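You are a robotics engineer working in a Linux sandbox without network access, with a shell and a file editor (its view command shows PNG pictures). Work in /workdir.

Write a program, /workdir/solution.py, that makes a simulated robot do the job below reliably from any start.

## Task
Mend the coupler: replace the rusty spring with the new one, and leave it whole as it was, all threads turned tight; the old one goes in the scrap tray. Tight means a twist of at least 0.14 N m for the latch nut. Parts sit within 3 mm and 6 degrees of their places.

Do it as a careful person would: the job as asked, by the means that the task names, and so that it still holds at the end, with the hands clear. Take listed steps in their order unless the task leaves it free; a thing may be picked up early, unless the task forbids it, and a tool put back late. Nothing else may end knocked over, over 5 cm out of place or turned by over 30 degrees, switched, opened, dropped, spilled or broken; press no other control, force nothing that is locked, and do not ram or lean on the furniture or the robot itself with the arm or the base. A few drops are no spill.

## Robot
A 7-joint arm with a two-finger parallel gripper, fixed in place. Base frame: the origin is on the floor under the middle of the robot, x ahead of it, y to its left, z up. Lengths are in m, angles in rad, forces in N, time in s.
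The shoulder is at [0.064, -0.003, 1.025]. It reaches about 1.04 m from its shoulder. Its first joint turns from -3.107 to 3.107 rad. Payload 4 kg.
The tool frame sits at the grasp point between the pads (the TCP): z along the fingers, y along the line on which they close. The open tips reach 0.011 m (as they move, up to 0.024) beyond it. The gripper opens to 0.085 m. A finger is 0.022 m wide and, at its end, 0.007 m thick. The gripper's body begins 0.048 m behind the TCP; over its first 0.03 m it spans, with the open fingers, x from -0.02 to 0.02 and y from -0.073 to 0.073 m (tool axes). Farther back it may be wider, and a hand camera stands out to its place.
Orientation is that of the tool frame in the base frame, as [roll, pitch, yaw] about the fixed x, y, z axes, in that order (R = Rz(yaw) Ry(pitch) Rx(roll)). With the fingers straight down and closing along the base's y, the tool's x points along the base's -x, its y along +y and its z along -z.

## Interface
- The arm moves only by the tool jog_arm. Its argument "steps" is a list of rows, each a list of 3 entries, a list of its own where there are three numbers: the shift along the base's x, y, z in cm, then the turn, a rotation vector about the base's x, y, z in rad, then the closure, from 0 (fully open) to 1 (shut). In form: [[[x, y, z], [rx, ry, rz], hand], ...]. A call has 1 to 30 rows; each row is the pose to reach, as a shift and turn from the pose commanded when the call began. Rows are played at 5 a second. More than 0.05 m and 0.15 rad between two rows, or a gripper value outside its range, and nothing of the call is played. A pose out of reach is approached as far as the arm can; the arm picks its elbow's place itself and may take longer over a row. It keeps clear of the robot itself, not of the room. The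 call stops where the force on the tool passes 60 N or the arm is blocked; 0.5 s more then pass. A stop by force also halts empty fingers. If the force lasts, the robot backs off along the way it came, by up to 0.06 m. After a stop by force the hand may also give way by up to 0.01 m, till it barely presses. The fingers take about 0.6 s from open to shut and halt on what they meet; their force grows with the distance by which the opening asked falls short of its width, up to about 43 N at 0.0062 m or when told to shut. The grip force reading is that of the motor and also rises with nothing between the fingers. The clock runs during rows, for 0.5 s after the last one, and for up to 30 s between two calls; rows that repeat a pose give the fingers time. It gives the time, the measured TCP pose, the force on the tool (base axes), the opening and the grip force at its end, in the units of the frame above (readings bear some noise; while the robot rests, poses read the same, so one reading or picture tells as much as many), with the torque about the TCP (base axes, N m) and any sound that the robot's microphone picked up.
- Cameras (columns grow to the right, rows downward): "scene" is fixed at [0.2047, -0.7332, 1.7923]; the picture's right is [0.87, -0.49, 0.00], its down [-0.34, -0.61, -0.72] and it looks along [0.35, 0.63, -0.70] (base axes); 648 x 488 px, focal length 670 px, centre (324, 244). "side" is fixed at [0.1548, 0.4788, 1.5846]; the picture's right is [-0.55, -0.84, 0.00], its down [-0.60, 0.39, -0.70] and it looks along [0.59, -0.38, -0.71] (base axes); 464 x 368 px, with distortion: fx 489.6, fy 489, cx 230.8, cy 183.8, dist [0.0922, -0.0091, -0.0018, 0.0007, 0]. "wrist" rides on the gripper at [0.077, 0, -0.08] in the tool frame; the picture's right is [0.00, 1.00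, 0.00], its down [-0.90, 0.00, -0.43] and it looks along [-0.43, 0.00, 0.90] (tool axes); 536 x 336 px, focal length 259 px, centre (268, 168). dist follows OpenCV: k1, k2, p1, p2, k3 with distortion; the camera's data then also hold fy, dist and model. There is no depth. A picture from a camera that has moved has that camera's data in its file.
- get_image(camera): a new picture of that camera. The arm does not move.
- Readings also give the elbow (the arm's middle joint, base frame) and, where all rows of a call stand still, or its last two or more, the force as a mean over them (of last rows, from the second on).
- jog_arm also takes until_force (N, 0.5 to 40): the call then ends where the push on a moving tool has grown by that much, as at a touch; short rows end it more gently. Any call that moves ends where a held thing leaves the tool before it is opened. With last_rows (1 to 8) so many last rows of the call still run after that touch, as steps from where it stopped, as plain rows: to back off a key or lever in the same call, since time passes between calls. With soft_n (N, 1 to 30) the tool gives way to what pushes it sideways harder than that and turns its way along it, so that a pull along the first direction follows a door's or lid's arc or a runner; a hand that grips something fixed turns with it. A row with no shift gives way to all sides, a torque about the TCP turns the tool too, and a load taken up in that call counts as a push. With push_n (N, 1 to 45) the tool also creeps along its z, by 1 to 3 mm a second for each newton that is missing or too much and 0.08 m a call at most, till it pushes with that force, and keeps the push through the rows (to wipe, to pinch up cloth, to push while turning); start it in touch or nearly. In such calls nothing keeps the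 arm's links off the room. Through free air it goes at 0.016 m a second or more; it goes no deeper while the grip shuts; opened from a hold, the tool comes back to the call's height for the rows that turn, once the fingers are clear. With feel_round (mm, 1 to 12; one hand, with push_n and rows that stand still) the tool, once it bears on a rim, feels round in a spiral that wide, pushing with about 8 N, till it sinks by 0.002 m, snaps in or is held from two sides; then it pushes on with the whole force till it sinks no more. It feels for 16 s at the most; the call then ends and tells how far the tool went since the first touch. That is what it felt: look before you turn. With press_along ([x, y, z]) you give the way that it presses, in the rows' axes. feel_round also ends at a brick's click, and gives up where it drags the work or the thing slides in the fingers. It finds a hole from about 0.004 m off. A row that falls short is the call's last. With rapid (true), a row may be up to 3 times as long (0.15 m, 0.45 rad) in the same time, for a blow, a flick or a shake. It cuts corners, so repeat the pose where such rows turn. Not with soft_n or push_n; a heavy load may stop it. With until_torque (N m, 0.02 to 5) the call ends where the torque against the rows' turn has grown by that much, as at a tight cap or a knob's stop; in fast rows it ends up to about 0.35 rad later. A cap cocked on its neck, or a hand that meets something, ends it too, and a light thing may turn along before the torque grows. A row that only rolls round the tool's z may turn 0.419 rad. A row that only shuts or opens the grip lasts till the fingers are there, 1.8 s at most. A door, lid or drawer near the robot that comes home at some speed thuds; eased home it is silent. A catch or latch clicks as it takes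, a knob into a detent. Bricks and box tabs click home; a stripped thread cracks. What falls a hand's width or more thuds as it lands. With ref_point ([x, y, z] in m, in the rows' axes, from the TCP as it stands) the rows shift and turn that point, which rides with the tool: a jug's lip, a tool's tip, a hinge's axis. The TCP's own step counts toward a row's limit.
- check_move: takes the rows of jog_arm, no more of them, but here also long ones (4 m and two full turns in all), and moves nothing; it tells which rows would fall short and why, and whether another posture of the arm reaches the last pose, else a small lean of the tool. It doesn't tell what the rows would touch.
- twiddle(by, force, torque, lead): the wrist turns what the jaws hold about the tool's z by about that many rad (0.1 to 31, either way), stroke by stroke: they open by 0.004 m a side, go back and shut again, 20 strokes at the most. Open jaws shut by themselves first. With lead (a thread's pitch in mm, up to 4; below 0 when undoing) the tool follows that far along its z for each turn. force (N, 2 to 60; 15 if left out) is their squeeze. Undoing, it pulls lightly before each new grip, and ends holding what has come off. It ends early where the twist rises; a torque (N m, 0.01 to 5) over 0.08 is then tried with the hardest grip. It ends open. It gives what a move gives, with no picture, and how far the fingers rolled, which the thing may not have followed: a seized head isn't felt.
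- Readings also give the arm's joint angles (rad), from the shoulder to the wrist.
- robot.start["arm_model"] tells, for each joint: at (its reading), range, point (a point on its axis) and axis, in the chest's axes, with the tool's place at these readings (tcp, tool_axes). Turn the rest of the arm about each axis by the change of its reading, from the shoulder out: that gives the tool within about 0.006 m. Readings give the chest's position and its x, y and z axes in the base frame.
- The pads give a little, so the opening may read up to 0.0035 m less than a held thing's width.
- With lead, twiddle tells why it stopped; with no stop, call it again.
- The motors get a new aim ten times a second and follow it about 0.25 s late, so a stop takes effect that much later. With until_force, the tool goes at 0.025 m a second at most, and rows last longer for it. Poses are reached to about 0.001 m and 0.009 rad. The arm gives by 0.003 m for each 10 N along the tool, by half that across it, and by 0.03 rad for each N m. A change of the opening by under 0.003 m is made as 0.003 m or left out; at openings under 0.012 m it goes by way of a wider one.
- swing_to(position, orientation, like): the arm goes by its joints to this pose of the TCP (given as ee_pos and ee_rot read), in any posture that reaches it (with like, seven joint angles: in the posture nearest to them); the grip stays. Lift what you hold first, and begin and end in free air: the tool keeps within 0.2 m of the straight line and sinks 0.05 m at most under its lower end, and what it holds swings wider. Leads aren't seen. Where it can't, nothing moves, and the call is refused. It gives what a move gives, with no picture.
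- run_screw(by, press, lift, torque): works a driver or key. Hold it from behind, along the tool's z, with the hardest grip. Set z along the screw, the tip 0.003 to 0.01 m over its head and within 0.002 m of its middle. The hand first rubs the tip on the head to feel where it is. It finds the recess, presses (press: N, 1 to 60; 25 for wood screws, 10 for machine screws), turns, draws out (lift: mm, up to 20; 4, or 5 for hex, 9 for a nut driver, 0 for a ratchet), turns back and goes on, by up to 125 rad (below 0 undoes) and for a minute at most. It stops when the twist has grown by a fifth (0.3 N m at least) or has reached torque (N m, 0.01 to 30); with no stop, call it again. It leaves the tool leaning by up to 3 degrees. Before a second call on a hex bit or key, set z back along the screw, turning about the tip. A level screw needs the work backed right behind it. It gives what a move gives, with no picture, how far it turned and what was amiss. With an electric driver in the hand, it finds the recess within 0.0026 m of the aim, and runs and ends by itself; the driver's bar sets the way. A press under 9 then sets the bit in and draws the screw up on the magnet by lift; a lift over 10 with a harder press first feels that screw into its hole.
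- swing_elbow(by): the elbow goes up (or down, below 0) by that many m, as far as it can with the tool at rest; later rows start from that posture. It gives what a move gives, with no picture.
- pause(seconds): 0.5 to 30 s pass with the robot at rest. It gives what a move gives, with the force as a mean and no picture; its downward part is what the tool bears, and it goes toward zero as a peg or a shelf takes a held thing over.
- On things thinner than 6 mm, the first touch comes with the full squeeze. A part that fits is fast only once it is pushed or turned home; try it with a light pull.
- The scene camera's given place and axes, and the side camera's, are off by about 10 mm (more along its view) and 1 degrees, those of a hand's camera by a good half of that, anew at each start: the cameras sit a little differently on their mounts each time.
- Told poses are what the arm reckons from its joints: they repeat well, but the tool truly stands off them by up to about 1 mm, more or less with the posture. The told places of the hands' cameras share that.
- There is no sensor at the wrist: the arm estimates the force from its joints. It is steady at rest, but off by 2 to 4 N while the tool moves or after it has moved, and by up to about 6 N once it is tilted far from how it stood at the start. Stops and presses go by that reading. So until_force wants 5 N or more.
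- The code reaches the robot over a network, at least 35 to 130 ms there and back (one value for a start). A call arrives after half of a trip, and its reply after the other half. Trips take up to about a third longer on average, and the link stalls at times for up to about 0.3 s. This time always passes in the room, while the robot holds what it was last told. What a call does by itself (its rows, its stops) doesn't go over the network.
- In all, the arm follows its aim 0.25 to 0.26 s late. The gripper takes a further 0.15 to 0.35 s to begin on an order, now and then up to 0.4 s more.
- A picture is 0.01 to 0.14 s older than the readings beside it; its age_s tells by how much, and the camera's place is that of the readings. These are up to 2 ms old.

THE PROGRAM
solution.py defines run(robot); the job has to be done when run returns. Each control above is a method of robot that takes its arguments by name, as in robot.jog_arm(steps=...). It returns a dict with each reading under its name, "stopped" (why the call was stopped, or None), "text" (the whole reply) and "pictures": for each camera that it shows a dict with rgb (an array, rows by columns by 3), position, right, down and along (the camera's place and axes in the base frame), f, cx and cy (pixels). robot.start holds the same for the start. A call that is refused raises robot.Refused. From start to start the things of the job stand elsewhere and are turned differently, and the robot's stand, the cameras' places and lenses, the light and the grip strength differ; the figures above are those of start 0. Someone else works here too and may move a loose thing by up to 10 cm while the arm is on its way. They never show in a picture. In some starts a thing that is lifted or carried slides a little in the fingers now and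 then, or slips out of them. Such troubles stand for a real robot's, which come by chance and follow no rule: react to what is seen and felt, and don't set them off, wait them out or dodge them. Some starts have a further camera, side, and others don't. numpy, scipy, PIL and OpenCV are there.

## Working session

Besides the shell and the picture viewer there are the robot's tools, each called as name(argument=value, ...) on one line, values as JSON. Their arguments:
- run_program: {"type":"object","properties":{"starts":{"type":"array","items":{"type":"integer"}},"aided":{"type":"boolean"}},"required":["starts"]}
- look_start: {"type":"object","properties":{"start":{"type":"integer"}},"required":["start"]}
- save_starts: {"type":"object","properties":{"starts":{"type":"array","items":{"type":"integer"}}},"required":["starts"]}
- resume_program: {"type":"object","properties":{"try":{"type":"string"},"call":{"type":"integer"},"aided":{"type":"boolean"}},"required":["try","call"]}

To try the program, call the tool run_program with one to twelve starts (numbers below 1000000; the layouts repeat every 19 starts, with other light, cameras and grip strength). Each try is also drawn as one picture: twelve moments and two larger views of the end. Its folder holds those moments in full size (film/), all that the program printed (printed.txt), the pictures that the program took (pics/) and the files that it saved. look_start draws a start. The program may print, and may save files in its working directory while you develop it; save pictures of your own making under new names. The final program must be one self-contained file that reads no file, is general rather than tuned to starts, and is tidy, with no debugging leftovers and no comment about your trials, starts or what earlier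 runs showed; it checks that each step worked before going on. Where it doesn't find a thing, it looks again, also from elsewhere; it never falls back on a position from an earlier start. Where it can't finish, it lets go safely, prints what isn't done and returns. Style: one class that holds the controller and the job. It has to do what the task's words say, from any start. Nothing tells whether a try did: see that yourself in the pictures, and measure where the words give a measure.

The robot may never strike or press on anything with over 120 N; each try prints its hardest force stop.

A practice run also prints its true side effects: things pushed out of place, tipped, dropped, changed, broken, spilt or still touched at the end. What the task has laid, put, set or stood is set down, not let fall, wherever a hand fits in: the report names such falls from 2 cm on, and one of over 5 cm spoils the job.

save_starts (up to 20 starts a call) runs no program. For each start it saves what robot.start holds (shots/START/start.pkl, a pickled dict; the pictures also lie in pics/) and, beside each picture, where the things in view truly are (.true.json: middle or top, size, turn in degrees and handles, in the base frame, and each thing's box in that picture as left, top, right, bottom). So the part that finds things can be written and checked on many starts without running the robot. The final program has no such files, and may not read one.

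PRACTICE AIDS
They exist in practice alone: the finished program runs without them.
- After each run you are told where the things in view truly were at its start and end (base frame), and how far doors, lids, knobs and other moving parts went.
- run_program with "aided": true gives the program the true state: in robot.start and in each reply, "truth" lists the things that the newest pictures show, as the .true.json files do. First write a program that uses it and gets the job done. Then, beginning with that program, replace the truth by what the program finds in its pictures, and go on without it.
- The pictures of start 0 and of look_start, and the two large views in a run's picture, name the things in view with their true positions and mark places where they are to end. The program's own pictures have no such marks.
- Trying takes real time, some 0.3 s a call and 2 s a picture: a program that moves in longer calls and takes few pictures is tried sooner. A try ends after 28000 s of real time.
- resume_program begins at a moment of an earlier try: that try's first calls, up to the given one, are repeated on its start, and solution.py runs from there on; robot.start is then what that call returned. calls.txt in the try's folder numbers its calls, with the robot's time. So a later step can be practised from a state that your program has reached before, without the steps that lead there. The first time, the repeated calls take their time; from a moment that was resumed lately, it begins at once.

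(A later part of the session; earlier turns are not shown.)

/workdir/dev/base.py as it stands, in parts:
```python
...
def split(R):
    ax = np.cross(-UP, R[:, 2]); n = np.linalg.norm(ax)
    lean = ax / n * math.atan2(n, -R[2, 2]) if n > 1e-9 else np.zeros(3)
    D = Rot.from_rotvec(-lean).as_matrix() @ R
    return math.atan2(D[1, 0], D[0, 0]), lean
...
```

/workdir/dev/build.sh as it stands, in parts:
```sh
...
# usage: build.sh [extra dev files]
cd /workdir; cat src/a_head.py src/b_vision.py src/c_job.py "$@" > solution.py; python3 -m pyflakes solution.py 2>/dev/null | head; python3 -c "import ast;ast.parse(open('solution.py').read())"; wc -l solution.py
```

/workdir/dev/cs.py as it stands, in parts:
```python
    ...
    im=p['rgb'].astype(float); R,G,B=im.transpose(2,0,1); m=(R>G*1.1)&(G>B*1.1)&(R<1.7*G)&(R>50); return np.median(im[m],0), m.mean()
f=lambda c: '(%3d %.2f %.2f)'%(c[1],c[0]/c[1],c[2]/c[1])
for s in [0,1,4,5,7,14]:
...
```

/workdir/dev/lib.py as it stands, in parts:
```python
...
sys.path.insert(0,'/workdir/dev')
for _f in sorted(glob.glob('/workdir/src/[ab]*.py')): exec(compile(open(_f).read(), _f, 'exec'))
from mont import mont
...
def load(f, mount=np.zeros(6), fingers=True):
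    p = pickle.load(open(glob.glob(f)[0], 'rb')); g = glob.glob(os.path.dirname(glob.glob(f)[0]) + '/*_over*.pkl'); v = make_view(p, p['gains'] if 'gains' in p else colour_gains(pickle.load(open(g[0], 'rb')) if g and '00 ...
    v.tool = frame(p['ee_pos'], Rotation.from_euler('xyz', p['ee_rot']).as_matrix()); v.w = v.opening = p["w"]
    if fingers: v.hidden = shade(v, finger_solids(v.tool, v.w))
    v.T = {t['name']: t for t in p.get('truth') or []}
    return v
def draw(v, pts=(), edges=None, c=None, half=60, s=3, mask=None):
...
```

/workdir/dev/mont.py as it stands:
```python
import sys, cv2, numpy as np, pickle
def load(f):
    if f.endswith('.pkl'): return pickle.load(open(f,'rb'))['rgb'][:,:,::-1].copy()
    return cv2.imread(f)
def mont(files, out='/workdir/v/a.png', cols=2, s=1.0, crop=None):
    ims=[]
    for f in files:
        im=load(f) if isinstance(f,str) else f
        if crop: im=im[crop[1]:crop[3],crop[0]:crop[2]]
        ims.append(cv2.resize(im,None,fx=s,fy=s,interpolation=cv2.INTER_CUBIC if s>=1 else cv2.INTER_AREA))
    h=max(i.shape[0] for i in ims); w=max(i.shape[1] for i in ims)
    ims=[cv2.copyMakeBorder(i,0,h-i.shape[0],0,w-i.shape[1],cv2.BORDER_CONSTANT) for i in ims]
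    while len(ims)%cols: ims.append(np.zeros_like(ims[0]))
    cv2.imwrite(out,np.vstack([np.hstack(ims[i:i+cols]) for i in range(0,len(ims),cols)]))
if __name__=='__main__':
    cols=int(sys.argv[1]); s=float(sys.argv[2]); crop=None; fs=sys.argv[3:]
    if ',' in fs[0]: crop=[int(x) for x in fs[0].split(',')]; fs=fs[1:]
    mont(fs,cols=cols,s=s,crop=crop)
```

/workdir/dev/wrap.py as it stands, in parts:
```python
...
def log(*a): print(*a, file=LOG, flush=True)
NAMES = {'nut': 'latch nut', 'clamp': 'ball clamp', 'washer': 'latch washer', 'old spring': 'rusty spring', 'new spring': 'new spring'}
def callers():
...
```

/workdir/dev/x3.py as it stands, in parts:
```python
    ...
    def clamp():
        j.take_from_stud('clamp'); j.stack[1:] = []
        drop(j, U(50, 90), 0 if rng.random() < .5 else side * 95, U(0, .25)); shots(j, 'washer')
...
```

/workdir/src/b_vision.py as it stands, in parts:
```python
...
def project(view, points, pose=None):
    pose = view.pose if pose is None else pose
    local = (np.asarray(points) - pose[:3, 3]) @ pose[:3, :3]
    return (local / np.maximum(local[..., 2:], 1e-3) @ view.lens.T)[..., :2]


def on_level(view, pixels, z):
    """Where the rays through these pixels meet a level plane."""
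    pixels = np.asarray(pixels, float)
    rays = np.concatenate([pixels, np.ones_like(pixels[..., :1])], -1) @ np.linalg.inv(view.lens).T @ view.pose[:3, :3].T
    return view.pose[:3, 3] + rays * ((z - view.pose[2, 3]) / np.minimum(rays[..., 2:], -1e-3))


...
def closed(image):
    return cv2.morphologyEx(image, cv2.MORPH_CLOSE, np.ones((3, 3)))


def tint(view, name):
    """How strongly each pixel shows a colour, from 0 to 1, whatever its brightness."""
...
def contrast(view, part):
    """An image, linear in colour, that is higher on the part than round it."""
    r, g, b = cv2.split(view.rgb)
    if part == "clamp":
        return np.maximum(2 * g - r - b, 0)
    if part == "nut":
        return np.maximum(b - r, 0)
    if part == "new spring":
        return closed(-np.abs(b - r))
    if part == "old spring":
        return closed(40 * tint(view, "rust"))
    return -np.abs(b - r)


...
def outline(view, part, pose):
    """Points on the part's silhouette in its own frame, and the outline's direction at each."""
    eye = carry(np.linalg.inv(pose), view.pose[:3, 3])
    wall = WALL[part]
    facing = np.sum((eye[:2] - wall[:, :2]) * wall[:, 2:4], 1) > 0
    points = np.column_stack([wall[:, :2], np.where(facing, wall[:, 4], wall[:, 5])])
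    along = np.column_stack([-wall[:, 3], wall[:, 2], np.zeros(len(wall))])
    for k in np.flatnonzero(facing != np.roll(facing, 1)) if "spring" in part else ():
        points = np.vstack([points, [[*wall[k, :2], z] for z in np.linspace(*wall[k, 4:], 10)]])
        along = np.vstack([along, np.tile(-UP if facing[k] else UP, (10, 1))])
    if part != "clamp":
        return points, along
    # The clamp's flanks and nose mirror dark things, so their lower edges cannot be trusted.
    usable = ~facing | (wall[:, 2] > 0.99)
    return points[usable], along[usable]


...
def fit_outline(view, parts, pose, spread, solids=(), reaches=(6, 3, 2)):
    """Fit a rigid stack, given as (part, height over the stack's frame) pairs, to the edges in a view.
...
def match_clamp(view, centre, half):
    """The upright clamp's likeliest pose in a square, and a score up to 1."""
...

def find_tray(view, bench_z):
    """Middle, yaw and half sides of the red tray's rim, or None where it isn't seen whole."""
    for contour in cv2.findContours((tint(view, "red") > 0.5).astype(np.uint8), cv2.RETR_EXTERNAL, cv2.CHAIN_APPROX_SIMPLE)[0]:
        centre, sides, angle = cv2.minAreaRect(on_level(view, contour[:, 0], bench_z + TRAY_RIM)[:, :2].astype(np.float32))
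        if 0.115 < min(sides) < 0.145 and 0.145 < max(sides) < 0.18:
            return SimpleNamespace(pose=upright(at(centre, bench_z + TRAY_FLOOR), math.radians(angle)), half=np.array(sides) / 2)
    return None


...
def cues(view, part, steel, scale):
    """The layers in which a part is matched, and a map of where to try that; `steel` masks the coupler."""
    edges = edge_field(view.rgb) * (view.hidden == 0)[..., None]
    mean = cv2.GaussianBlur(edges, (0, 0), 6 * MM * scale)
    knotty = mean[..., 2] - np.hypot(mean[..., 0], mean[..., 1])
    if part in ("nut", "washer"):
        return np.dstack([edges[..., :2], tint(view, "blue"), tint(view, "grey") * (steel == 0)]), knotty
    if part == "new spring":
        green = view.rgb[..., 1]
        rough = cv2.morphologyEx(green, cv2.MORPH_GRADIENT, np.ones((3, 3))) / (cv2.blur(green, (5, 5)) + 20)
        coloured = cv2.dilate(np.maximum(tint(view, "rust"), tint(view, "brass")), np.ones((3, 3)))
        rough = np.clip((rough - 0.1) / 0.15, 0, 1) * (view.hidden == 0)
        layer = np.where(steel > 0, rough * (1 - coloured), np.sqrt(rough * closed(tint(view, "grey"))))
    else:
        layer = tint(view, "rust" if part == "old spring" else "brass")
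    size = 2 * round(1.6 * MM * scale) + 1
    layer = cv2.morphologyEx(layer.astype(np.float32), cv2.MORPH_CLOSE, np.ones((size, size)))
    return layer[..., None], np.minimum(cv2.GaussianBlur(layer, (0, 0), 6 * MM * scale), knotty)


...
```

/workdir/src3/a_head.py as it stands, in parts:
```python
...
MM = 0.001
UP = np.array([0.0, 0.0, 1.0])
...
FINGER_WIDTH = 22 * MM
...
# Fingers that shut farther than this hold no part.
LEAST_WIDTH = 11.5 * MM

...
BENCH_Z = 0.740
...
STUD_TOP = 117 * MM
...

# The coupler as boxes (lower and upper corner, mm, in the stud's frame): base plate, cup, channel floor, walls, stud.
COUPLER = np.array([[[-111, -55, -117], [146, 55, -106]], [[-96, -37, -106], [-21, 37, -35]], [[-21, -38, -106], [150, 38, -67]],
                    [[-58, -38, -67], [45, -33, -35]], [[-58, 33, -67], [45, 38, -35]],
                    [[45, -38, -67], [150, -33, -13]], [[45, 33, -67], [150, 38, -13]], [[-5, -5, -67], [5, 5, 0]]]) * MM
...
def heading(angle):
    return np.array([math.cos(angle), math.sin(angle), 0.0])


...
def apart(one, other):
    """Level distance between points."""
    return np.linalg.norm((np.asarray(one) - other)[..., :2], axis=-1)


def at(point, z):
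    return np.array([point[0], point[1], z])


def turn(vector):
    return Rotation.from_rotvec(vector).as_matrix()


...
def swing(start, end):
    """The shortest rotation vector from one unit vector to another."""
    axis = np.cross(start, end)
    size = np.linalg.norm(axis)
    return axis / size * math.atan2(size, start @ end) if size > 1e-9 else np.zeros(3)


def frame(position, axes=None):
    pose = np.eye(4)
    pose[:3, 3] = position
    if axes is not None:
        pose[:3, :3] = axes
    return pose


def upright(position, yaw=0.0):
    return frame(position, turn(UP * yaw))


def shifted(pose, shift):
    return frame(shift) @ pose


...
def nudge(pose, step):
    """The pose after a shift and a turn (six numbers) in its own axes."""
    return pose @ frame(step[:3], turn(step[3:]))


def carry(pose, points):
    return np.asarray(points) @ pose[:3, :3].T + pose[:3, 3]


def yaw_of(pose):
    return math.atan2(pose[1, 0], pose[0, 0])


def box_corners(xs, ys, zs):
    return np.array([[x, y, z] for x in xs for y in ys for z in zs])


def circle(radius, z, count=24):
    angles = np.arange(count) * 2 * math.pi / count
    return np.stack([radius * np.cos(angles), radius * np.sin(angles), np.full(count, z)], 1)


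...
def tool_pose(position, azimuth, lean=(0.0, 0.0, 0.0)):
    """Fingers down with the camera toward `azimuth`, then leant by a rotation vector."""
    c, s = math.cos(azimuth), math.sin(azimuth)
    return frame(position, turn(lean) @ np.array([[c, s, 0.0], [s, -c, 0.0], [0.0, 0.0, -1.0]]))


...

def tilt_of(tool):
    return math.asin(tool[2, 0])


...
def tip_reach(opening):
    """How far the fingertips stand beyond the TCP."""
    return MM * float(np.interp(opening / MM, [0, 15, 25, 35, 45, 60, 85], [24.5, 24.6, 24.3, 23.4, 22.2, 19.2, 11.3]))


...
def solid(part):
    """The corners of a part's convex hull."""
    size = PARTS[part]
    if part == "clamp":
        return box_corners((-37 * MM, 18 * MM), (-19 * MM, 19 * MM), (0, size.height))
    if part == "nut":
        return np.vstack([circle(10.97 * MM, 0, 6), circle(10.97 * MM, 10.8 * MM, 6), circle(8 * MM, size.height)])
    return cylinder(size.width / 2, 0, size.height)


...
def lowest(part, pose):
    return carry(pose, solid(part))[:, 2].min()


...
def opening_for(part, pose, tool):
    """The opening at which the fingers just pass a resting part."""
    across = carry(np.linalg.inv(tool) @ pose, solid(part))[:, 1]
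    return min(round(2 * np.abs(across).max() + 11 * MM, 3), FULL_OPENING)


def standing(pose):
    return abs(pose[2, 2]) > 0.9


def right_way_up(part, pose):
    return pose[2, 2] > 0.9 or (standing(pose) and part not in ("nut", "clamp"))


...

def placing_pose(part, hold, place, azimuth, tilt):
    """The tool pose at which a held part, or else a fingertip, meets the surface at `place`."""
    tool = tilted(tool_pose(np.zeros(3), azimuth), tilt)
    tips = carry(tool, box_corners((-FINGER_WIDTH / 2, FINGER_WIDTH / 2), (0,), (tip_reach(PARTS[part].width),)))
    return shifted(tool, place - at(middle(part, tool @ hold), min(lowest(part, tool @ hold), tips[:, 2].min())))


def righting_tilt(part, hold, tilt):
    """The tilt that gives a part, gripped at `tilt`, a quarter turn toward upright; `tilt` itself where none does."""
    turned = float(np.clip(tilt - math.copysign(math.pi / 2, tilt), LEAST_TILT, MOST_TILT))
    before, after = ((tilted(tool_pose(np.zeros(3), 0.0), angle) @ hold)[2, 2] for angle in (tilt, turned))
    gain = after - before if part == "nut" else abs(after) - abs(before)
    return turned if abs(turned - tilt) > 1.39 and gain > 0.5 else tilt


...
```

```bash
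cd /workdir && python3 -c "import mujoco; print(mujoco.__version__)"; cat dev/x2.py; sed -n 1,60p dev/x3.py; grep -n "stuck" -B14 runs/013_start38/log.txt | cut -c1-170
```

```text
3.10.0
@guarded
def run(robot):
    j = Dev(robot); j.persist(j.find_coupler); P = 'new spring'
    rng = np.random.default_rng(int(abs(j.stud[0, 3]) * 1e6))
    def cycle():
        j.fetch(P); j.travel(raised(j.stud_pose(), j.travel_z()), settle=True); j.look(); j.put_aside()
    def drop():
        j.fetch(P)
        a = j.stud[:3, 3] + (carry(j.stud, [rng.uniform(-.2, .1), 0, 0]) - j.stud[:3, 3])
        k = np.flatnonzero(((j.chart.room > 0.025) & (apart(j.chart.points, j.stud[:3, 3]) < 0.15) & (j.chart.depth < -0.04)).ravel())
        p = j.chart.points.reshape(-1, 3)[rng.choice(k)]
        j.travel(within_reach(tool_pose(at(p, j.travel_z()), yaw_of(j.stud), [0.05, 0.05, 0]))); log('DROP'); j.release(); j.jog([j.aim] * 8)
        log('   truth', j.T[P], carry(np.linalg.inv(j.stud), j.T[P]['centre']) * 1000)
    try:
        for k in range(5): j.persist(cycle)
        j.persist(drop); j.persist(cycle)
        print('ok', j.T[P]['tilt'])
    except RuntimeError as e:
        log('GAVE UP', e); print('gave up', e); j.let_go(); study(j, P)
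def true_pose(j, part):
    t = j.T[NAMES[part]]; c = np.array(t['centre']); S = PARTS[part]
    R = turn(UP * math.radians(t['yaw']))
    if 45 < t['tilt'] < 135: R = R @ turn([0, math.pi / 2, 0])
    return frame(c - R @ ((-9.5 * MM if part == 'clamp' else 0), 0, S.height / 2), R)
def shots(j, part):
    j.grip(FULL_OPENING)
    for x in (0.07, -0.02, -0.10):
        j.travel(within_reach(tool_pose(carry(j.stud, [x, 0, 0.04]), yaw_of(j.stud))), settle=True); j.look()
    t = j.T[NAMES[part]]; log('   TRUTH', part, carry(np.linalg.inv(j.stud), t['centre']) * 1000, t)
    if abs(carry(np.linalg.inv(j.stud), t['centre'])[1]) > 0.04: j.overview(j.stud[:3, 3], 0.05); j.travel(within_reach(tool_pose(at(j.T[NAMES[part]]['centre'], j.travel_z()), yaw_of(j.stud))), settle=True); j.look()
def drop(j, x, y, tilt, z=0.04):
    part = j.held
    j.travel(within_reach(tilted(tool_pose(carry(j.stud, [x * MM, y * MM, z]), yaw_of(j.stud)), tilt)), settle=True); log('DROP', part, x, y, tilt); j.release(); j.jog([j.aim] * 6); shots(j, part)
def regain(j, part):
    pose = true_pose(j, part); loc = carry(np.linalg.inv(j.stud), middle(part, pose)) * 1000
    if loc[0] < -28 and loc[0] > -90 and abs(loc[1]) < 28 and loc[2] > -75:
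        log('CUP'); j.grip(0.027 if part == 'nut' else 0.026); g = tool_pose(at(middle(part, pose), j.stud[2, 3] - 0.005), yaw_of(j.stud) + (0 if part == 'nut' else 0))
        j.travel(g); j.feel_down(0.04, 6); log('   tips at', (j.tool[2, 3] - tip_reach(j.opening) - j.stud[2, 3]) * 1000); j.take_hold(part, pose); j.rise(); return
    fl = j.grip_azimuths; tg = globals()['turning_grips']
    if part == 'nut' or not standing(pose): j.grip_azimuths = lambda *a: []
    try: g = j.plan_grip(part, pose)
    finally: del j.grip_azimuths
    log('PLAN az %.0f tilt %.2f side %.0f room %.1f' % (math.degrees(wrap(azimuth_and_lean(g)[0] - yaw_of(j.stud))), tilt_of(g), (middle(part, pose) - g[:3, 3]) @ g[:3, 0] * 1000, j.gap(g, opening_for(part, pose, g)) * 1000))
    j.grip(0.05); j.travel(within_reach(raised(g, middle(part, pose)[2] + 0.05)), direct=True); j.look()
    j.pick(part, pose, g); j.rise()
@guarded
def run(robot):
    j = Dev(robot); j.persist(j.find_coupler)
    j.grip_azimuths = j.grip_azimuths; del j.grip_azimuths
    _pg = j.plan_grip
    def plan(part, pose):
        j.__dict__.setdefault('grip_azimuths', lambda *a: CouplerRepair.grip_azimuths(j, *a)); return _pg(part, pose)
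    j.plan_grip = plan
    rng = np.random.default_rng(int(abs(j.stud[0, 3]) * 1e4)); U = rng.uniform
    side = -1 if map_coordinates(j.chart.depth, ((carry(j.stud, [0, .2, 0]) - j.chart.points[0, 0])[1::-1] / j.chart.pixel)[:, None])[0] > 0 else 1
    def attempt(f):
        try: f()
        except (InterruptedError, RuntimeError) as e: log('FAILED', e); j.let_go()
    spots = [(U(0, 60), side * 85, U(.8, 1.)), (U(70, 110), U(-10, 10), U(.8, 1.)), (U(55, 75), U(-8, 8), U(.3, .6)), (U(0, 60), side * 85, U(.2, .6)), (U(30, 60), U(-10, 10), U(-.6, -.3)), (-56, 0, 0.2)]
    def nut():
        if 'nut' in j.stack: pa = j.put_aside; j.put_aside = lambda: None; j.remove_nut(); j.put_aside = pa; j.stack.pop()
        elif 'done' in spots: return
        else: shots(j, 'nut'); regain(j, 'nut')
        while spots:
            drop(j, *spots.pop(0)); regain(j, 'nut')
        spots.append('done')
        j.tilt = 0; j.hold = np.linalg.inv(j.tool) @ upright(j.tool[:3, 3] - UP * 0.026); j.put_aside()
    def clamp():
        j.take_from_stud('clamp'); j.stack[1:] = []
        drop(j, U(50, 90), 0 if rng.random() < .5 else side * 95, U(0, .25)); shots(j, 'washer')
    def washer():
        regain(j, 'washer'); drop(j, U(30, 60), U(-5, 5), 0.2); regain(j, 'washer'); drop(j, U(-60, -20), side * 90, 0.1)
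    def clamp2():
        regain(j, 'clamp'); j.put_aside()
    def old():
        j.take_from_stud('old spring'); j.stack[:] = []; drop(j, U(25, 50), U(-8, 8), U(0, .3), 0.056); regain(j, 'old spring'); drop(j, U(60, 120), side * 95, 0.2)
    def new():
        j.fetch('new spring'); drop(j, U(25, 70), U(-8, 8), U(0, .3), 0.056); regain(j, 'new spring'); drop(j, -56, 0, 0.1, 0.056); regain(j, 'new spring')
    for f in (nut, clamp, washer, clamp2, old, nut, new): log('=====', f.__name__); attempt(f)
107- 322.5 pick<take [533.1  57.4 763.3] az -104 lean 0 F [-0.6, -2.3, -0.2] w 49.2 q 0.4 -0.4 0.7 -1.6  
108- 324.5 grip<take_hold [532.8  57.5 763.2] az -103 lean 0 F [-1.3, -2.1, -0.7] w 38.0 q 0.4 -0.4 0.7 -1.6  
109-      moved latch washer [0.532, 0.054, 0.753] -> [0.679, 0.118, 0.886] -104.0 0
110- 327.3 put_on_stud<put_on_stud [680.1 121.4 895.4] az -103 lean 0 F [-1.0, -1.3, -0.7] w 38.0 q 0.5 -0.4 1.3 -1.8   IN [-5.7  0.4 17.4] 0
111- 328.1 put_on_stud<put_on_stud [679.6 121.4 892.9] az -103 lean 0 F [-0.3, -0.1, -0.5] w 38.0 q 0.5 -0.4 1.3 -1.8   IN [-5.8 -0.1 16.9] 0
112-      moved latch washer [0.678, 0.118, 0.883] -> [0.679, 0.118, 0.87] -103.0 0
113- 330.8 feel_down<put_on_stud [679.9 121.8 880. ] az -103 lean 0 F [0.0, 0.7, 2.7] w 38.0 q 0.5 -0.4 1.3 -1.8  stopped in row 11: the force on the tool changed b IN [-
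114-      moved latch washer [0.679, 0.118, 0.87] -> [0.679, 0.118, 0.874] -103.0 0
115- 331.6 put_on_stud<put_on_stud [680.1 121.5 883.6] az -103 lean 0 F [0.5, 0.0, -1.1] w 38.0 q 0.5 -0.4 1.3 -1.8   IN [-5.6  0.4 16.6] 0
116- 332.4 put_on_stud<put_on_stud [681.5 119.9 883.6] az -104 lean 0 F [-0.2, -0.8, -0.1] w 38.0 q 0.5 -0.4 1.3 -1.8   IN [-5.3 -0.2 16.6] 0
117-      moved latch washer [0.68, 0.116, 0.874] -> [0.68, 0.116, 0.87] -104.0 0
118- 334.0 feel_down<put_on_stud [681.6 119.9 880. ] az -104 lean 0 F [-0.6, -0.7, 6.2] w 38.0 q 0.5 -0.4 1.3 -1.8   IN [-5.3 -0.1 17. ] 0
119- 335.2 feel_down<put_on_stud [681.4 119.9 880. ] az -104 lean 0 F [0.1, -0.6, 1.3] w 38.0 q 0.5 -0.4 1.3 -1.8  stopped in row 3: the force on the tool changed by IN [
120- 336.6 feel_down<put_on_stud [681.4 119.9 880. ] az -104 lean 0 F [0.1, -0.8, 0.7] w 38.0 q 0.5 -0.4 1.3 -1.8  stopped in row 4: the force on the tool changed by IN [
121:!! the clamp stuck on the stud
```

```bash
cd /workdir && cat > dev/drops.py <<'E'
# My own crude drop model (measured boxes), to see how a clamp and its washer can come to rest.
exec(open('/workdir/dev/lib.py').read())
import mujoco, collections
def box(lo,hi): lo,hi=np.array(lo)*MM,np.array(hi)*MM; return '<geom type="box" pos="%f %f %f" size="%f %f %f"/>'%(*(lo+hi)/2,*(hi-lo)/2)
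G=[box(*b/MM) for b in COUPLER[[0,2,3,4,5,6]]]
for a in np.arange(16)*math.pi/8: G.append('<geom type="box" pos="%f %f -0.07" size="0.006 0.0075 0.035" euler="0 0 %f"/>'%(-.058+.031*math.cos(a),.031*math.sin(a),math.degrees(a)))
G+=['<geom type="cylinder" pos="-.058 0 -.083" size=".03 .023"/>','<geom type="cylinder" pos="0 0 -.0335" size=".005 .0335"/>','<geom type="cylinder" pos="0 0 -.05" size=".0088 .017"/>','<geom type="plane" pos="0 0 -.117" size="1 1 1"/>']
X='<mujoco><option timestep="0.001" cone="elliptic"/><default><geom friction="0.5 0.005 0.0002" condim="4" solref="0.004 1"/></default><worldbody>%s<body><freejoint/><geom type="box" pos="-.0095 0 .006" size=".0275 .019 .006" density="7000"/></body><body><freejoint/><geom type="cylinder" pos="0 0 .0015" size=".015 .0015" density="6500"/></body></worldbody></mujoco>'%''.join(G)
m=mujoco.MjModel.from_xml_string(X); rng=np.random.default_rng(0); out=[]
for k in range(300):
    d=mujoco.MjData(m); a=rng.choice([-1,1])*rng.uniform(1.2,2.3); r=rng.uniform(.012,.13); p=heading(a)*r+UP*.016; q=Rotation.from_euler('z',rng.uniform(-1,1)*r*8).as_quat()[[3,0,1,2]]
    v=heading(a)*rng.choice([-1,1,1])*rng.uniform(0,.2); w=rng.normal(0,1.5,3)
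    d.qpos[:]=[*p,*q,*(p+UP*.0121),*q]; d.qvel[:]=[*v,*w,*v,*w]; mujoco.mj_step(m,d,2000)
    out.append([frame(d.xpos[b].copy(),d.xmat[b].reshape(3,3).copy()) for b in (1,2)])
pickle.dump(out,open('dev/drops.pk','wb'))
def where(p,c):
    x,y,z=carry(p,c)*1000; t=math.degrees(math.acos(min(abs(p[2,2]),1)))
    return ('bench' if z<-85 and abs(y)>75 else 'beside' if z<-80 else 'cup' if x<-30 else 'channel' if abs(y)<33 else 'wall'), 'flat' if t<5 else '<30' if t<30 else '<70' if t<70 else 'edge'
print(sorted(collections.Counter(where(c,[-.0095,0,.006]) for c,w in out).items()))
print(sorted(collections.Counter(('on clamp',int(apart(c[:3,3],w[:3,3])>.002)) if .008<carry(np.linalg.inv(c),w[:3,3])[2]*np.sign(c[2,2])+.012*(c[2,2]<0)<.02 and np.linalg.norm(c[:3,3]-w[:3,3])<.04 else where(w,[0,0,.0015]) for c,w in out).items(),key=str))
E
python3 dev/drops.py
```

```text
[(('bench', '<30'), 28), (('bench', 'edge'), 1), (('bench', 'flat'), 185), (('beside', '<30'), 33), (('channel', '<70'), 23), (('channel', 'edge'), 1), (('channel', 'flat'), 20), (('wall', 'flat'), 9)]
[(('bench', '<30'), 1), (('bench', '<70'), 2), (('bench', 'edge'), 7), (('bench', 'flat'), 100), (('beside', '<30'), 3), (('beside', '<70'), 2), (('cup', 'flat'), 1), (('on clamp', 0), 73), (('on clamp', 1), 111)]
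```

```bash
cd /workdir && for r in runs/012_*; do echo $r; grep -n "DROP clamp" -A40 $r/log.txt | grep "pic\|TRUTH" | cut -c1-210 | head -12; done; cat > dev/t22.py <<'E'
exec(open('/workdir/dev/lib.py').read().replace("exec(compile(open(_f).read()","exec(compile(open(_f).read().replace('usable = ~facing | (wall[:, 2] > 0.99)','usable = ~facing')"))
for r in (38,3):
  for f in sorted(glob.glob(f'runs/013_start{r}/*.pkl')):
    v=load(f); T=v.T.get('ball clamp')
    if not T or T['centre'][2]>.76 or 'stud' not in v.raw or v.raw['stud'] is None: continue
    c=np.array(T['centre']); tp=upright(c+heading(np.radians(T['yaw']))*.0095-UP*.006,np.radians(T['yaw']))
    if apart(c,v.tool[:3,3])>.06: continue
    pose=nudge(tp,[.002,-.002,0,0,0,.03])
    p2,share,edges=fit_outline(v,[('clamp',0)],pose,[3 * MM, 3 * MM, 0.2 * MM, 0.005, 0.005, 0.1])
    p3,share3,_=fit_outline(v,[('washer',.012)],p2,[3 * MM, 3 * MM, 0.2 * MM, 0.005, 0.005, 0.1])
    print(f[5:],'%.2f %.2f'%(share,share3),*[carry(np.linalg.inv(tp),p[:3,3])*1000 for p in (p2,p3)],carry(np.linalg.inv(tp),v.T['latch washer']['centre'])*1000)
E
python3 dev/t22.py
```

```text
runs/012_start0
138-      pic 026_shots
140-      pic 027_shots
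142-      pic 028_shots
143-   TRUTH clamp [  83.1  -96.2 -110.2] {'name': 'ball clamp', 'centre': [0.567, 0.064, 0.746], 'size': [0.055, 0.038, 0.012], 'yaw': -104.0, 'tilt': 0, 'foot_top_z': [0.74, 0.752]}
145-      pic 029_overview
147-      pic 030_shots
149-      pic 031_shots
151-      pic 032_shots
153-      pic 033_shots
154-   TRUTH washer [  96.2  -95.  -103.2] {'name': 'latch washer', 'centre': [0.565, 0.051, 0.753], 'size': [0.03, 0.03, 0.003], 'yaw': -86.0, 'tilt': 0, 'foot_top_z': [0.752, 0.755]}
156-      pic 034_overview
158-      pic 035_shots
runs/012_start59
92-      pic 016_shots
94-      pic 017_shots
96-      pic 018_shots
97-   TRUTH clamp [  64.   -99.5 -109.8] {'name': 'ball clamp', 'centre': [0.748, 0.299, 0.746], 'size': [0.055, 0.038, 0.012], 'yaw': 80.0, 'tilt': 0, 'foot_top_z': [0.74, 0.752]}
99-      pic 019_overview
101-      pic 020_shots
103-      pic 021_shots
105-      pic 022_shots
107-      pic 023_shots
108-   TRUTH washer [  72.   -99.4 -102.8] {'name': 'latch washer', 'centre': [0.749, 0.307, 0.753], 'size': [0.03, 0.03, 0.003], 'yaw': 79.0, 'tilt': 0, 'foot_top_z': [0.752, 0.755]}
110-      pic 024_overview
112-      pic 025_shots
runs/012_start60
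64-      pic 009_shots
66-      pic 010_shots
68-      pic 011_shots
69-   TRUTH clamp [ 48.9   0.9 -60.9] {'name': 'ball clamp', 'centre': [0.428, 0.545, 0.796], 'size': [0.055, 0.038, 0.012], 'yaw': 140.0, 'tilt': 0, 'foot_top_z': [0.79, 0.802]}
71-      pic 012_shots
73-      pic 013_shots
75-      pic 014_shots
76-   TRUTH washer [ 60.9   0.4 -53.9] {'name': 'latch washer', 'centre': [0.419, 0.553, 0.803], 'size': [0.03, 0.03, 0.003], 'yaw': 141.0, 'tilt': 0, 'foot_top_z': [0.802, 0.805]}
81-      pic 015_regain
82- 294.2 pick<regain [419.2 553.4 850.7] az -130 lean 0 F [-2.1, -2.0, 0.0] w 41.3 q -0.6 0.6 1.4 2.8  
83- 295.9 pick<regain [418.8 552.8 826. ] az -130 lean 0 F [0.4, 0.0, 0.4] w 41.3 q -0.6 0.6 1.3 2.8  
runs/012_start65
166-      pic 035_shots
168-      pic 036_shots
170-      pic 037_shots
171-   TRUTH clamp [ 80.9   0.3 -60.2] {'name': 'ball clamp', 'centre': [0.702, 0.013, 0.796], 'size': [0.055, 0.038, 0.012], 'yaw': 92.0, 'tilt': 0, 'foot_top_z': [0.79, 0.802]}
173-      pic 038_shots
175-      pic 039_shots
177-      pic 040_shots
178-   TRUTH washer [ 90.8  -1.6 -53.2] {'name': 'latch washer', 'centre': [0.703, 0.023, 0.803], 'size': [0.03, 0.03, 0.003], 'yaw': 89.0, 'tilt': 0, 'foot_top_z': [0.802, 0.805]}
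183-      pic 041_regain
184- 424.0 pick<regain [703.6  23.5 850.8] az -175 lean 0 F [2.2, 0.7, -1.1] w 41.1 q -0.6 0.6 1.3 2.9  
185- 425.7 pick<regain [703.   22.9 825.9] az -175 lean 0 F [-0.4, -0.2, 1.0] w 41.1 q -0.6 0.6 1.3 2.9  
196-      pic 042_regain
013_start38/009_locate.pkl 1.00 1.00 [0.61 0.33 0.04] [0.59 0.09 0.07] [-0.28  0.08 13.  ]
013_start38/010_look_closely.pkl 1.00 1.00 [0.6  0.18 0.73] [ 0.43 -0.17  0.77] [-0.28  0.08 13.  ]
013_start38/011_locate.pkl 1.00 1.00 [0.13 0.33 0.05] [ 0.14 -0.17  0.08] [-0.28  0.08 13.  ]
013_start38/012_look_closely.pkl 1.00 1.00 [0.41 0.18 0.58] [ 0.29 -0.38  0.61] [-0.28  0.08 13.  ]
013_start3/009_locate.pkl 1.00 1.00 [0.18 0.73 0.  ] [ 0.8   1.45 -0.01] [-0.02 -0.24 13.  ]
013_start3/010_look_closely.pkl 1.00 1.00 [1.22 0.59 2.23] [1.34 0.65 2.21] [-0.02 -0.24 13.  ]
013_start3/011_locate.pkl 0.92 1.00 [1.47 0.86 0.09] [1.17 1.73 0.08] [ 0.94  0.05 13.  ]
013_start3/012_look_closely.pkl 1.00 1.00 [1.22 0.89 1.99] [1.52 0.99 1.97] [ 0.94  0.05 13.  ]
```

```bash
cd /workdir && for r in 0 59 60 65; do grep -B7 "missed the washer" runs/012_start$r/log.txt | cut -c1-200; echo; done
```

```text
 389.0 grip<regain [565.4  51.2 896.6] az -104 lean 0 F [2.2, 0.7, -0.3] w 50.6 q 0.5 -0.3 1.1 -1.6  
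 392.6 regain<washer [564.7  51.1 803. ] az -178 lean 0 F [2.1, 0.7, 0.1] w 50.6 q 0.8 -0.7 0.9 -2.7  
      pic 036_regain
 393.8 pick<regain [564.7  51.  800.9] az -179 lean 0 F [2.0, 0.6, 0.4] w 41.3 q 0.8 -0.7 0.9 -2.7  
 395.5 pick<regain [564.7  51.2 776. ] az -179 lean 0 F [2.5, -0.2, 1.3] w 41.3 q 0.7 -0.7 0.9 -2.6  
 396.9 grip<take_hold [565.6  52.3 778.6] az -179 lean 0 F [2.6, 1.4, 6.0] w 0.0 q 0.7 -0.7 0.9 -2.6  
 398.6 grip<take_hold [565.5  52.1 778.6] az -179 lean 0 F [2.3, 0.4, 0.7] w 40.6 q 0.7 -0.7 0.9 -2.6  
FAILED the fingers missed the washer
!! the fingers missed the washer

 340.4 regain<washer [744.4 307.6 801.9] az 172 lean 12 F [0.7, -0.8, -0.7] w 50.4 q -0.4 0.6 1.2 2.4  
      pic 026_regain
 341.4 pick<regain [744.3 307.5 802.8] az 172 lean 12 F [1.2, -0.8, -0.5] w 41.3 q -0.4 0.6 1.2 2.4  
 343.1 pick<regain [744.5 307.7 777.4] az 172 lean 12 F [-0.4, -0.6, 0.5] w 41.3 q -0.4 0.6 1.2 2.3  
 344.5 grip<take_hold [744.9 307.9 779.8] az 172 lean 12 F [-1.1, -0.3, 2.0] w 0.0 q -0.4 0.6 1.2 2.3  
      moved latch washer [0.751, 0.308, 0.753] -> [0.751, 0.312, 0.753] 78.0 0
 345.6 grip<take_hold [744.3 307.6 777.6] az 172 lean 12 F [-0.7, -1.3, -2.0] w 40.8 q -0.4 0.6 1.2 2.3  
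FAILED the fingers missed the washer
!! the fingers missed the washer

 289.5 grip<regain [543.3 451.2 897. ] az 140 lean 0 F [0.5, 0.2, -0.7] w 50.4 q -0.4 0.3 1.4 1.6  
 293.2 regain<washer [418.7 552.5 853. ] az -130 lean 0 F [-0.5, -2.1, 0.9] w 50.4 q -0.6 0.6 1.4 2.8  
      pic 015_regain
 294.2 pick<regain [419.2 553.4 850.7] az -130 lean 0 F [-2.1, -2.0, 0.0] w 41.3 q -0.6 0.6 1.4 2.8  
 295.9 pick<regain [418.8 552.8 826. ] az -130 lean 0 F [0.4, 0.0, 0.4] w 41.3 q -0.6 0.6 1.3 2.8  
 297.3 grip<take_hold [419.7 553.4 829.3] az -130 lean 0 F [-0.9, 0.3, 4.1] w 0.0 q -0.6 0.6 1.3 2.8  
 299.0 grip<take_hold [419.6 553.1 828.5] az -130 lean 0 F [-1.3, 0.7, -0.6] w 41.3 q -0.6 0.6 1.3 2.8  
FAILED the fingers missed the washer
!! the fingers missed the washer

 418.5 grip<regain [ 718.  -167.2  896.3] az 95 lean 0 F [-0.3, 1.3, 0.2] w 50.3 q -0.4 0.3 1.5 1.8  
 422.4 regain<washer [703.5  23.3 853.6] az -175 lean 0 F [0.8, 0.8, -0.6] w 50.3 q -0.6 0.6 1.3 2.9  
      pic 041_regain
 424.0 pick<regain [703.6  23.5 850.8] az -175 lean 0 F [2.2, 0.7, -1.1] w 41.1 q -0.6 0.6 1.3 2.9  
 425.7 pick<regain [703.   22.9 825.9] az -175 lean 0 F [-0.4, -0.2, 1.0] w 41.1 q -0.6 0.6 1.3 2.9  
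 427.1 grip<take_hold [703.6  23.  828.8] az -175 lean 0 F [0.3, 0.7, 3.7] w 0.0 q -0.6 0.6 1.3 2.9  
 429.0 grip<take_hold [703.5  23.1 828.7] az -175 lean 0 F [-0.2, 1.0, 0.4] w 40.7 q -0.6 0.6 1.3 2.9  
FAILED the fingers missed the washer
!! the fingers missed the washer
```

```bash
cd /workdir && python3 - <<'E'
def sub(p,pairs):
    s=open(p).read()
    for a,b in pairs:
        assert s.count(a)==1,(s.count(a),a[:70]); s=s.replace(a,b)
    open(p,'w').write(s)
sub('src/a_head.py',[
("LEAST_WIDTH = 11.5 * MM","LEAST_WIDTH = 11 * MM"),
('''# The coupler as boxes (lower''','''# The middle and the half sides of the box round the clamp.
CLAMP_MIDDLE, CLAMP_HALF = np.array([-9.5, 0, 6]) * MM, np.array([27.5, 19, 6]) * MM

# The coupler as boxes (lower'''),
('''def tilt_of(tool):''','''def drawn_back(tool, z):
    """The tool pose moved, as steeply as can be square to its closing line, till the TCP is at this height."""
    way = UP - tool[:3, 1] * tool[2, 1]
    return shifted(tool, way * (z - tool[2, 3]) / way[2])


def tilt_of(tool):'''),
('''        return box_corners((-37 * MM, 18 * MM), (-19 * MM, 19 * MM), (0, size.height))
''','''        return CLAMP_MIDDLE + CLAMP_HALF * box_corners(*[(-1, 1)] * 3)
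'''),
('''(standing(pose) and part not in ("nut", "clamp"))''','''(standing(pose) and part != "nut")'''),
('''def placing_pose(part,''','''def box_grips(pose):
    """Grips more or less square to any two faces of the clamp, however it lies."""
    box = pose @ frame(CLAMP_MIDDLE)
    for across in [*box[:3, :3].T, *-box[:3, :3].T]:
        level = tool_pose(box[:3, 3], math.atan2(across[0], -across[1]))
        square = frame(box[:3, 3], turn(swing(level[:3, 1], across)) @ level[:3, :3])
        for roll, tilt, twist in itertools.product((0.0, 0.3, -0.3), (0.0, 0.3, -0.3, 0.6), (0.0, 0.35, -0.35, 0.7, -0.7)):
            middled = nudge(square, [0, 0, 0, roll, tilt, twist])
            if abs(middled[2, 1]) > 0.6 or (roll and twist):
                continue
            opening = opening_for("clamp", pose, middled)
            tips = box_corners((-FINGER_WIDTH / 2, FINGER_WIDTH / 2), (-opening / 2, opening / 2), (0,))
            for side, depth in itertools.product((0, 8, -8, 16, -16), (5, 1, -5, -12)):
                ends = middled @ frame([side * MM, 0, depth * MM])
                pinched = carry(np.linalg.inv(box) @ ends, -3 * MM * UP)
                if np.all(np.abs(pinched) < CLAMP_HALF) and carry(ends, tips)[:, 2].min() > lowest("clamp", pose) + 0.5 * MM:
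                    yield ends @ frame(-UP * tip_reach(opening - 11 * MM))


def placing_pose(part,'''),
('''    """The tilt that gives a part, gripped at `tilt`, a quarter turn toward upright; `tilt` itself where none does."""
''','''    """The tilt that lays the clamp lowest, or gives another part, gripped at `tilt`, a quarter turn toward upright if it can."""
    if part == "clamp":
        return min(np.arange(-12, 21) / 20, key=lambda angle: carry(placing_pose(part, hold, 0 * UP, 0.0, angle) @ hold, CLAMP_MIDDLE)[2] + 2 * MM * abs(angle))
'''),
])
sub('src/b_vision.py',[
('''    if part != "clamp":
        return points, along
    # The clamp's flanks and nose mirror dark things, so their lower edges cannot be trusted.
    usable = ~facing | (wall[:, 2] > 0.99)
''','''    if part != "clamp":
        return points, along
    # The clamp's sides mirror what is round them, so only the tail's lower edge can be trusted, over the bright channel.
    usable = ~facing | ((wall[:, 2] > 0.99) & (pose[2, 3] > BENCH_Z + STUD_TOP / 2))
'''),
('''def find_tray(view''','''def nose_first(views, pose):
    """The clamp's pose, or that turned end for end: whichever puts its hole and its hollow nose where less brass shows."""
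    hollows = box_corners((-35, -33, -2, 2), (-3, 3), (6,)) * MM
    return min((pose, pose @ upright(2 * at(CLAMP_MIDDLE, 0), math.pi)), key=lambda one: sum(
        map_coordinates(tint(view, "brass"), project(view, carry(one, hollows)).T[::-1], order=1).sum() for view in views))


def fit_flat(view, part, guess):
    """The exact pose of a part that stands near a guess and on its level, or None where too little of its outline shows."""
    pose, share, _ = fit_outline(view, [(part, 0)], guess, [3 * MM, 3 * MM, 0.01 * MM, 0.001, 0.001, 0.1 if part == "clamp" else 0.001])
    return upright(pose[:3, 3], yaw_of(pose)) if share > (0.7 if part == "clamp" else 0.5) else None


def brass_patches(view, z):
    """Middles (on this level) and convex outlines (in pixels) of the brass patches that are as big and as stout as the clamp."""
    found = []
    for contour in cv2.findContours(closed((tint(view, "brass") > 0.5).astype(np.uint8)), cv2.RETR_EXTERNAL, cv2.CHAIN_APPROX_NONE)[0]:
        hull = cv2.convexHull(contour)[:, 0]
        centre, sides, _ = cv2.minAreaRect(on_level(view, hull, z)[:, :2].astype(np.float32))
        if min(sides) > 12 * MM and 30 * MM < max(sides) < 110 * MM and cv2.contourArea(contour) > 0.4 * cv2.contourArea(hull):
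            found.append((at(centre, z), hull))
    return found


def fit_box(views, place):
    """The clamp's pose, however it lies, from its silhouettes near a place in several views; None where they do not suit it."""
    eyes, rays, normal, moment = [], [], 0.0, 0.0
    for view in views:
        centre, hull = min(brass_patches(view, place[2]), key=lambda patch: apart(patch[0], place), default=(None, None))
        if centre is None or apart(centre, place) > 60 * MM:
            continue
        lengths = np.append(0, np.cumsum(np.linalg.norm(np.roll(hull, -1, 0) - hull, axis=1)))
        pixels = np.column_stack([np.interp(np.arange(40) * lengths[-1] / 40, lengths, np.append(line, line[0])) for line in hull.T])
        blind = cv2.dilate(view.hidden, np.ones((7, 7)), borderValue=1)
        rays.append(on_level(view, pixels[map_coordinates(blind, pixels.T[::-1], order=0) == 0], 0.0) - view.pose[:3, 3])
        eyes.append(np.tile(view.pose[:3, 3], (len(rays[-1]), 1)))
        sight = centre - view.pose[:3, 3]
        across = np.eye(3) - np.outer(sight, sight) / (sight @ sight)
        normal, moment = normal + across, moment + across @ centre
    if len(rays) < 2:
        return None
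    eyes, rays = np.vstack(eyes), np.vstack(rays)

    def clearance(x):
        """How far each ray passes the box, in mm. A ray that cuts it counts less, since the box may be hidden there."""
        axes = turn(x[3:] / 30)
        normals = np.cross((rays @ axes)[:, None], np.eye(3))
        offsets = np.abs(np.sum(normals * ((eyes - x[:3] * MM) @ axes)[:, None], 2)) - np.abs(normals) @ CLAMP_HALF
        gaps = np.max(offsets / np.maximum(np.linalg.norm(normals, axis=2), 1e-6), 1) / MM
        return np.maximum(gaps, 0.5 * gaps)

    turns = [(yaw, pitch, roll) for yaw in (0, 45, 90, 135) for pitch, roll in ((0, 0), (50, 0), (-50, 0), (0, 50), (0, -50), (0, 90), (85, 0))]
    starts = [np.append(np.linalg.solve(normal, moment) / MM, 30 * vector) for vector in Rotation.from_euler("ZYX", turns, degrees=True).as_rotvec()]
    best = min((least_squares(clearance, start, loss="soft_l1", f_scale=0.7, max_nfev=30) for start in starts), key=lambda fit: fit.cost)
    axes = turn(best.x[3:] / 30)
    pose = frame(best.x[:3] * MM, axes if axes[2, 2] > 0 else axes * [1, -1, -1]) @ frame(-CLAMP_MIDDLE)
    return nose_first(views, pose) if np.percentile(np.abs(best.fun), 70) < 1.2 else None


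def find_tray(view'''),
('''        layer = tint(view, "rust" if part == "old spring" else "brass")''','''        layer = tint(view, "rust")'''),
('''    if part == "clamp":
        return match_clamp(view, at(centre, poses[0][2, 3]), 0.06 + reach)
''',''),
])
E
cat > dev/t26.py <<'E'
exec(open('/workdir/dev/lib.py').read().replace("exec(compile(open(_f).read()","exec(compile(open(_f).read().replace('    axes = turn(best.x[3:] / 30)','    print(\"mis %.2f\"%np.percentile(np.abs(best.fun), 70),end=\" \"); axes = turn(best.x[3:] / 30)')"))
import time
ims=[]
def case(r,ns):
    V=[load(f'runs/{r}/{n:03d}*.pkl') for n in ns]; T=[v.T['ball clamp'] for v in V if 'ball clamp' in v.T][-1]; c=np.array(T['centre']); t0=time.time()
    p=fit_box(V,at(c,.8 if c[2]>.77 else .75)+[.005,.01,0])
    if p is None: print(r,'none'); return
    print(r,(carry(p,CLAMP_MIDDLE)-c)*1000,'tilt %.0f/%d yaw %.0f/%.0f'%(np.degrees(np.arccos(p[2,2])),T['tilt'],np.degrees(yaw_of(p)),T['yaw']),'%.1fs'%(time.time()-t0))
    C=solid('clamp'); pts=np.vstack([np.linspace(a,b,12) for a in C for b in C if np.sum(a!=b)==1]+[circle(.0065,.012,12)])
    for v in V[:3]: ims.append(draw(v,project(v,carry(p,pts)),half=70,s=1.8))
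if len(sys.argv)>1:
    for a in sys.argv[1:]: r,n=a.split(':'); case(r,range(int(n),int(n)+3))
else:
  for r,ns in (('013_start44',(4,5,6)),('012_start0',(26,27,30)),('012_start59',(16,17,20)),('012_start60',(9,10,11)),('012_start65',(35,36,37))): case(r,ns)
mont(ims,cols=6)
E
python3 dev/t26.py
```

```text
mis 1.09 013_start44 [-0.53  2.22  0.  ] tilt 46/57 yaw 64/60 0.4s
mis 0.41 012_start0 [1.07 0.36 3.26] tilt 12/0 yaw -103/-104 0.5s
mis 0.39 012_start59 [-1.06  1.77  3.42] tilt 10/0 yaw 80/80 0.4s
mis 0.13 012_start60 [-1.37  1.38  2.57] tilt 7/0 yaw 140/140 0.4s
mis 0.30 012_start65 [0.07 2.   4.36] tilt 14/0 yaw 92/92 0.4s
```

View /workdir/v/a.png

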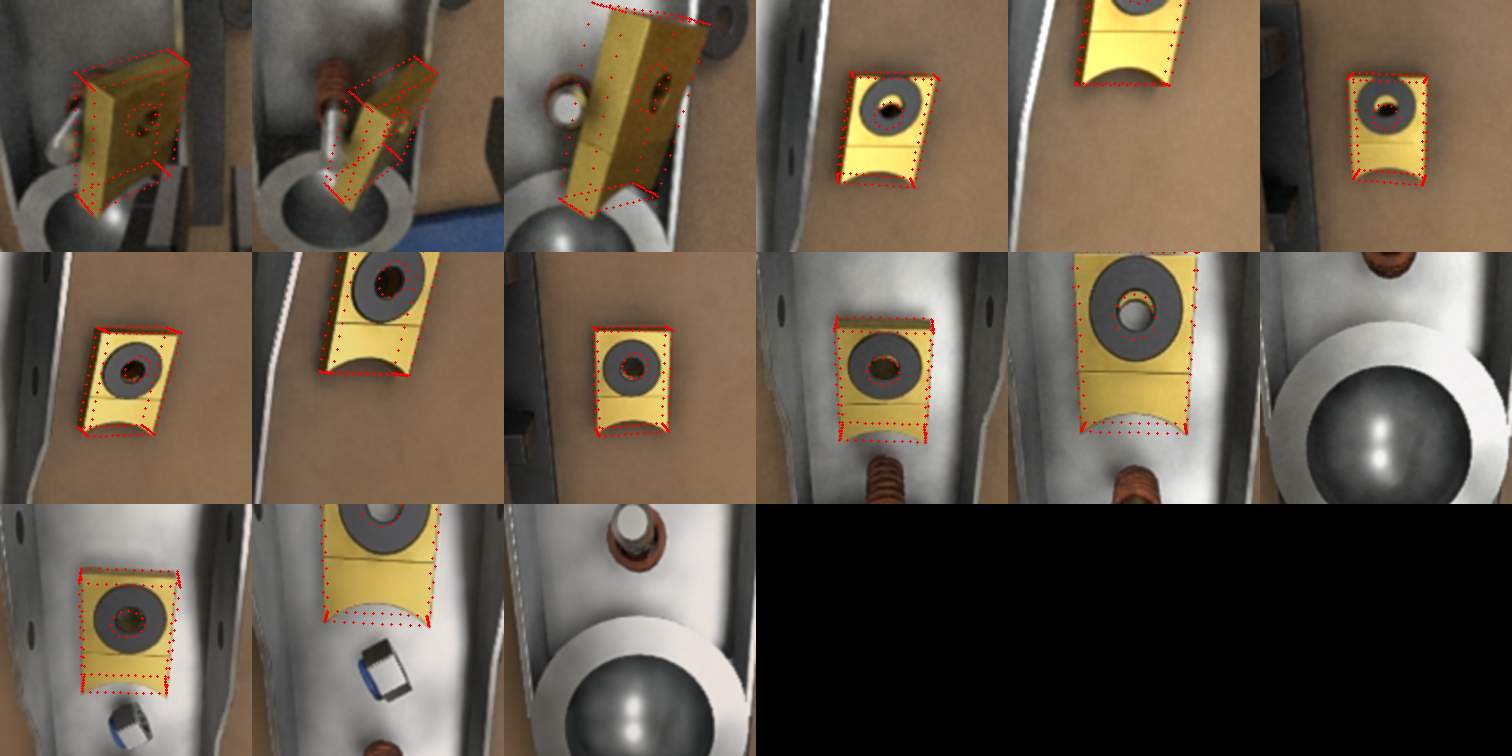

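```bash
cd /workdir && cat > dev/t27.py <<'E'
exec(open('/workdir/dev/lib.py').read())
ims=[]
for r,n in (('013_start44',4),('013_start44',5),('013_start44',6),('012_start0',26),('012_start59',16),('012_start59',20),('012_start65',35),('013_start44',10)):
    v=load(f'runs/{r}/{n:03d}*.pkl'); c=project(v,v.T['ball clamp']['centre']); R,g,b=cv2.split(v.rgb)
    ims.append(draw(v,c=c,half=55,s=1.8))
    for m in (tint(v,'brass'),np.clip(((g-b)/(g+8)-.25)/.2,0,1)*(g>.58*R)):
        w=SimpleNamespace(rgb=np.dstack([m*255]*3)); ims.append(draw(w,c=c,half=55,s=1.8))
mont([ims[k+3*i] for k in range(3) for i in range(8)],cols=8)
E
python3 dev/t27.py
```

```text
(no output)
```

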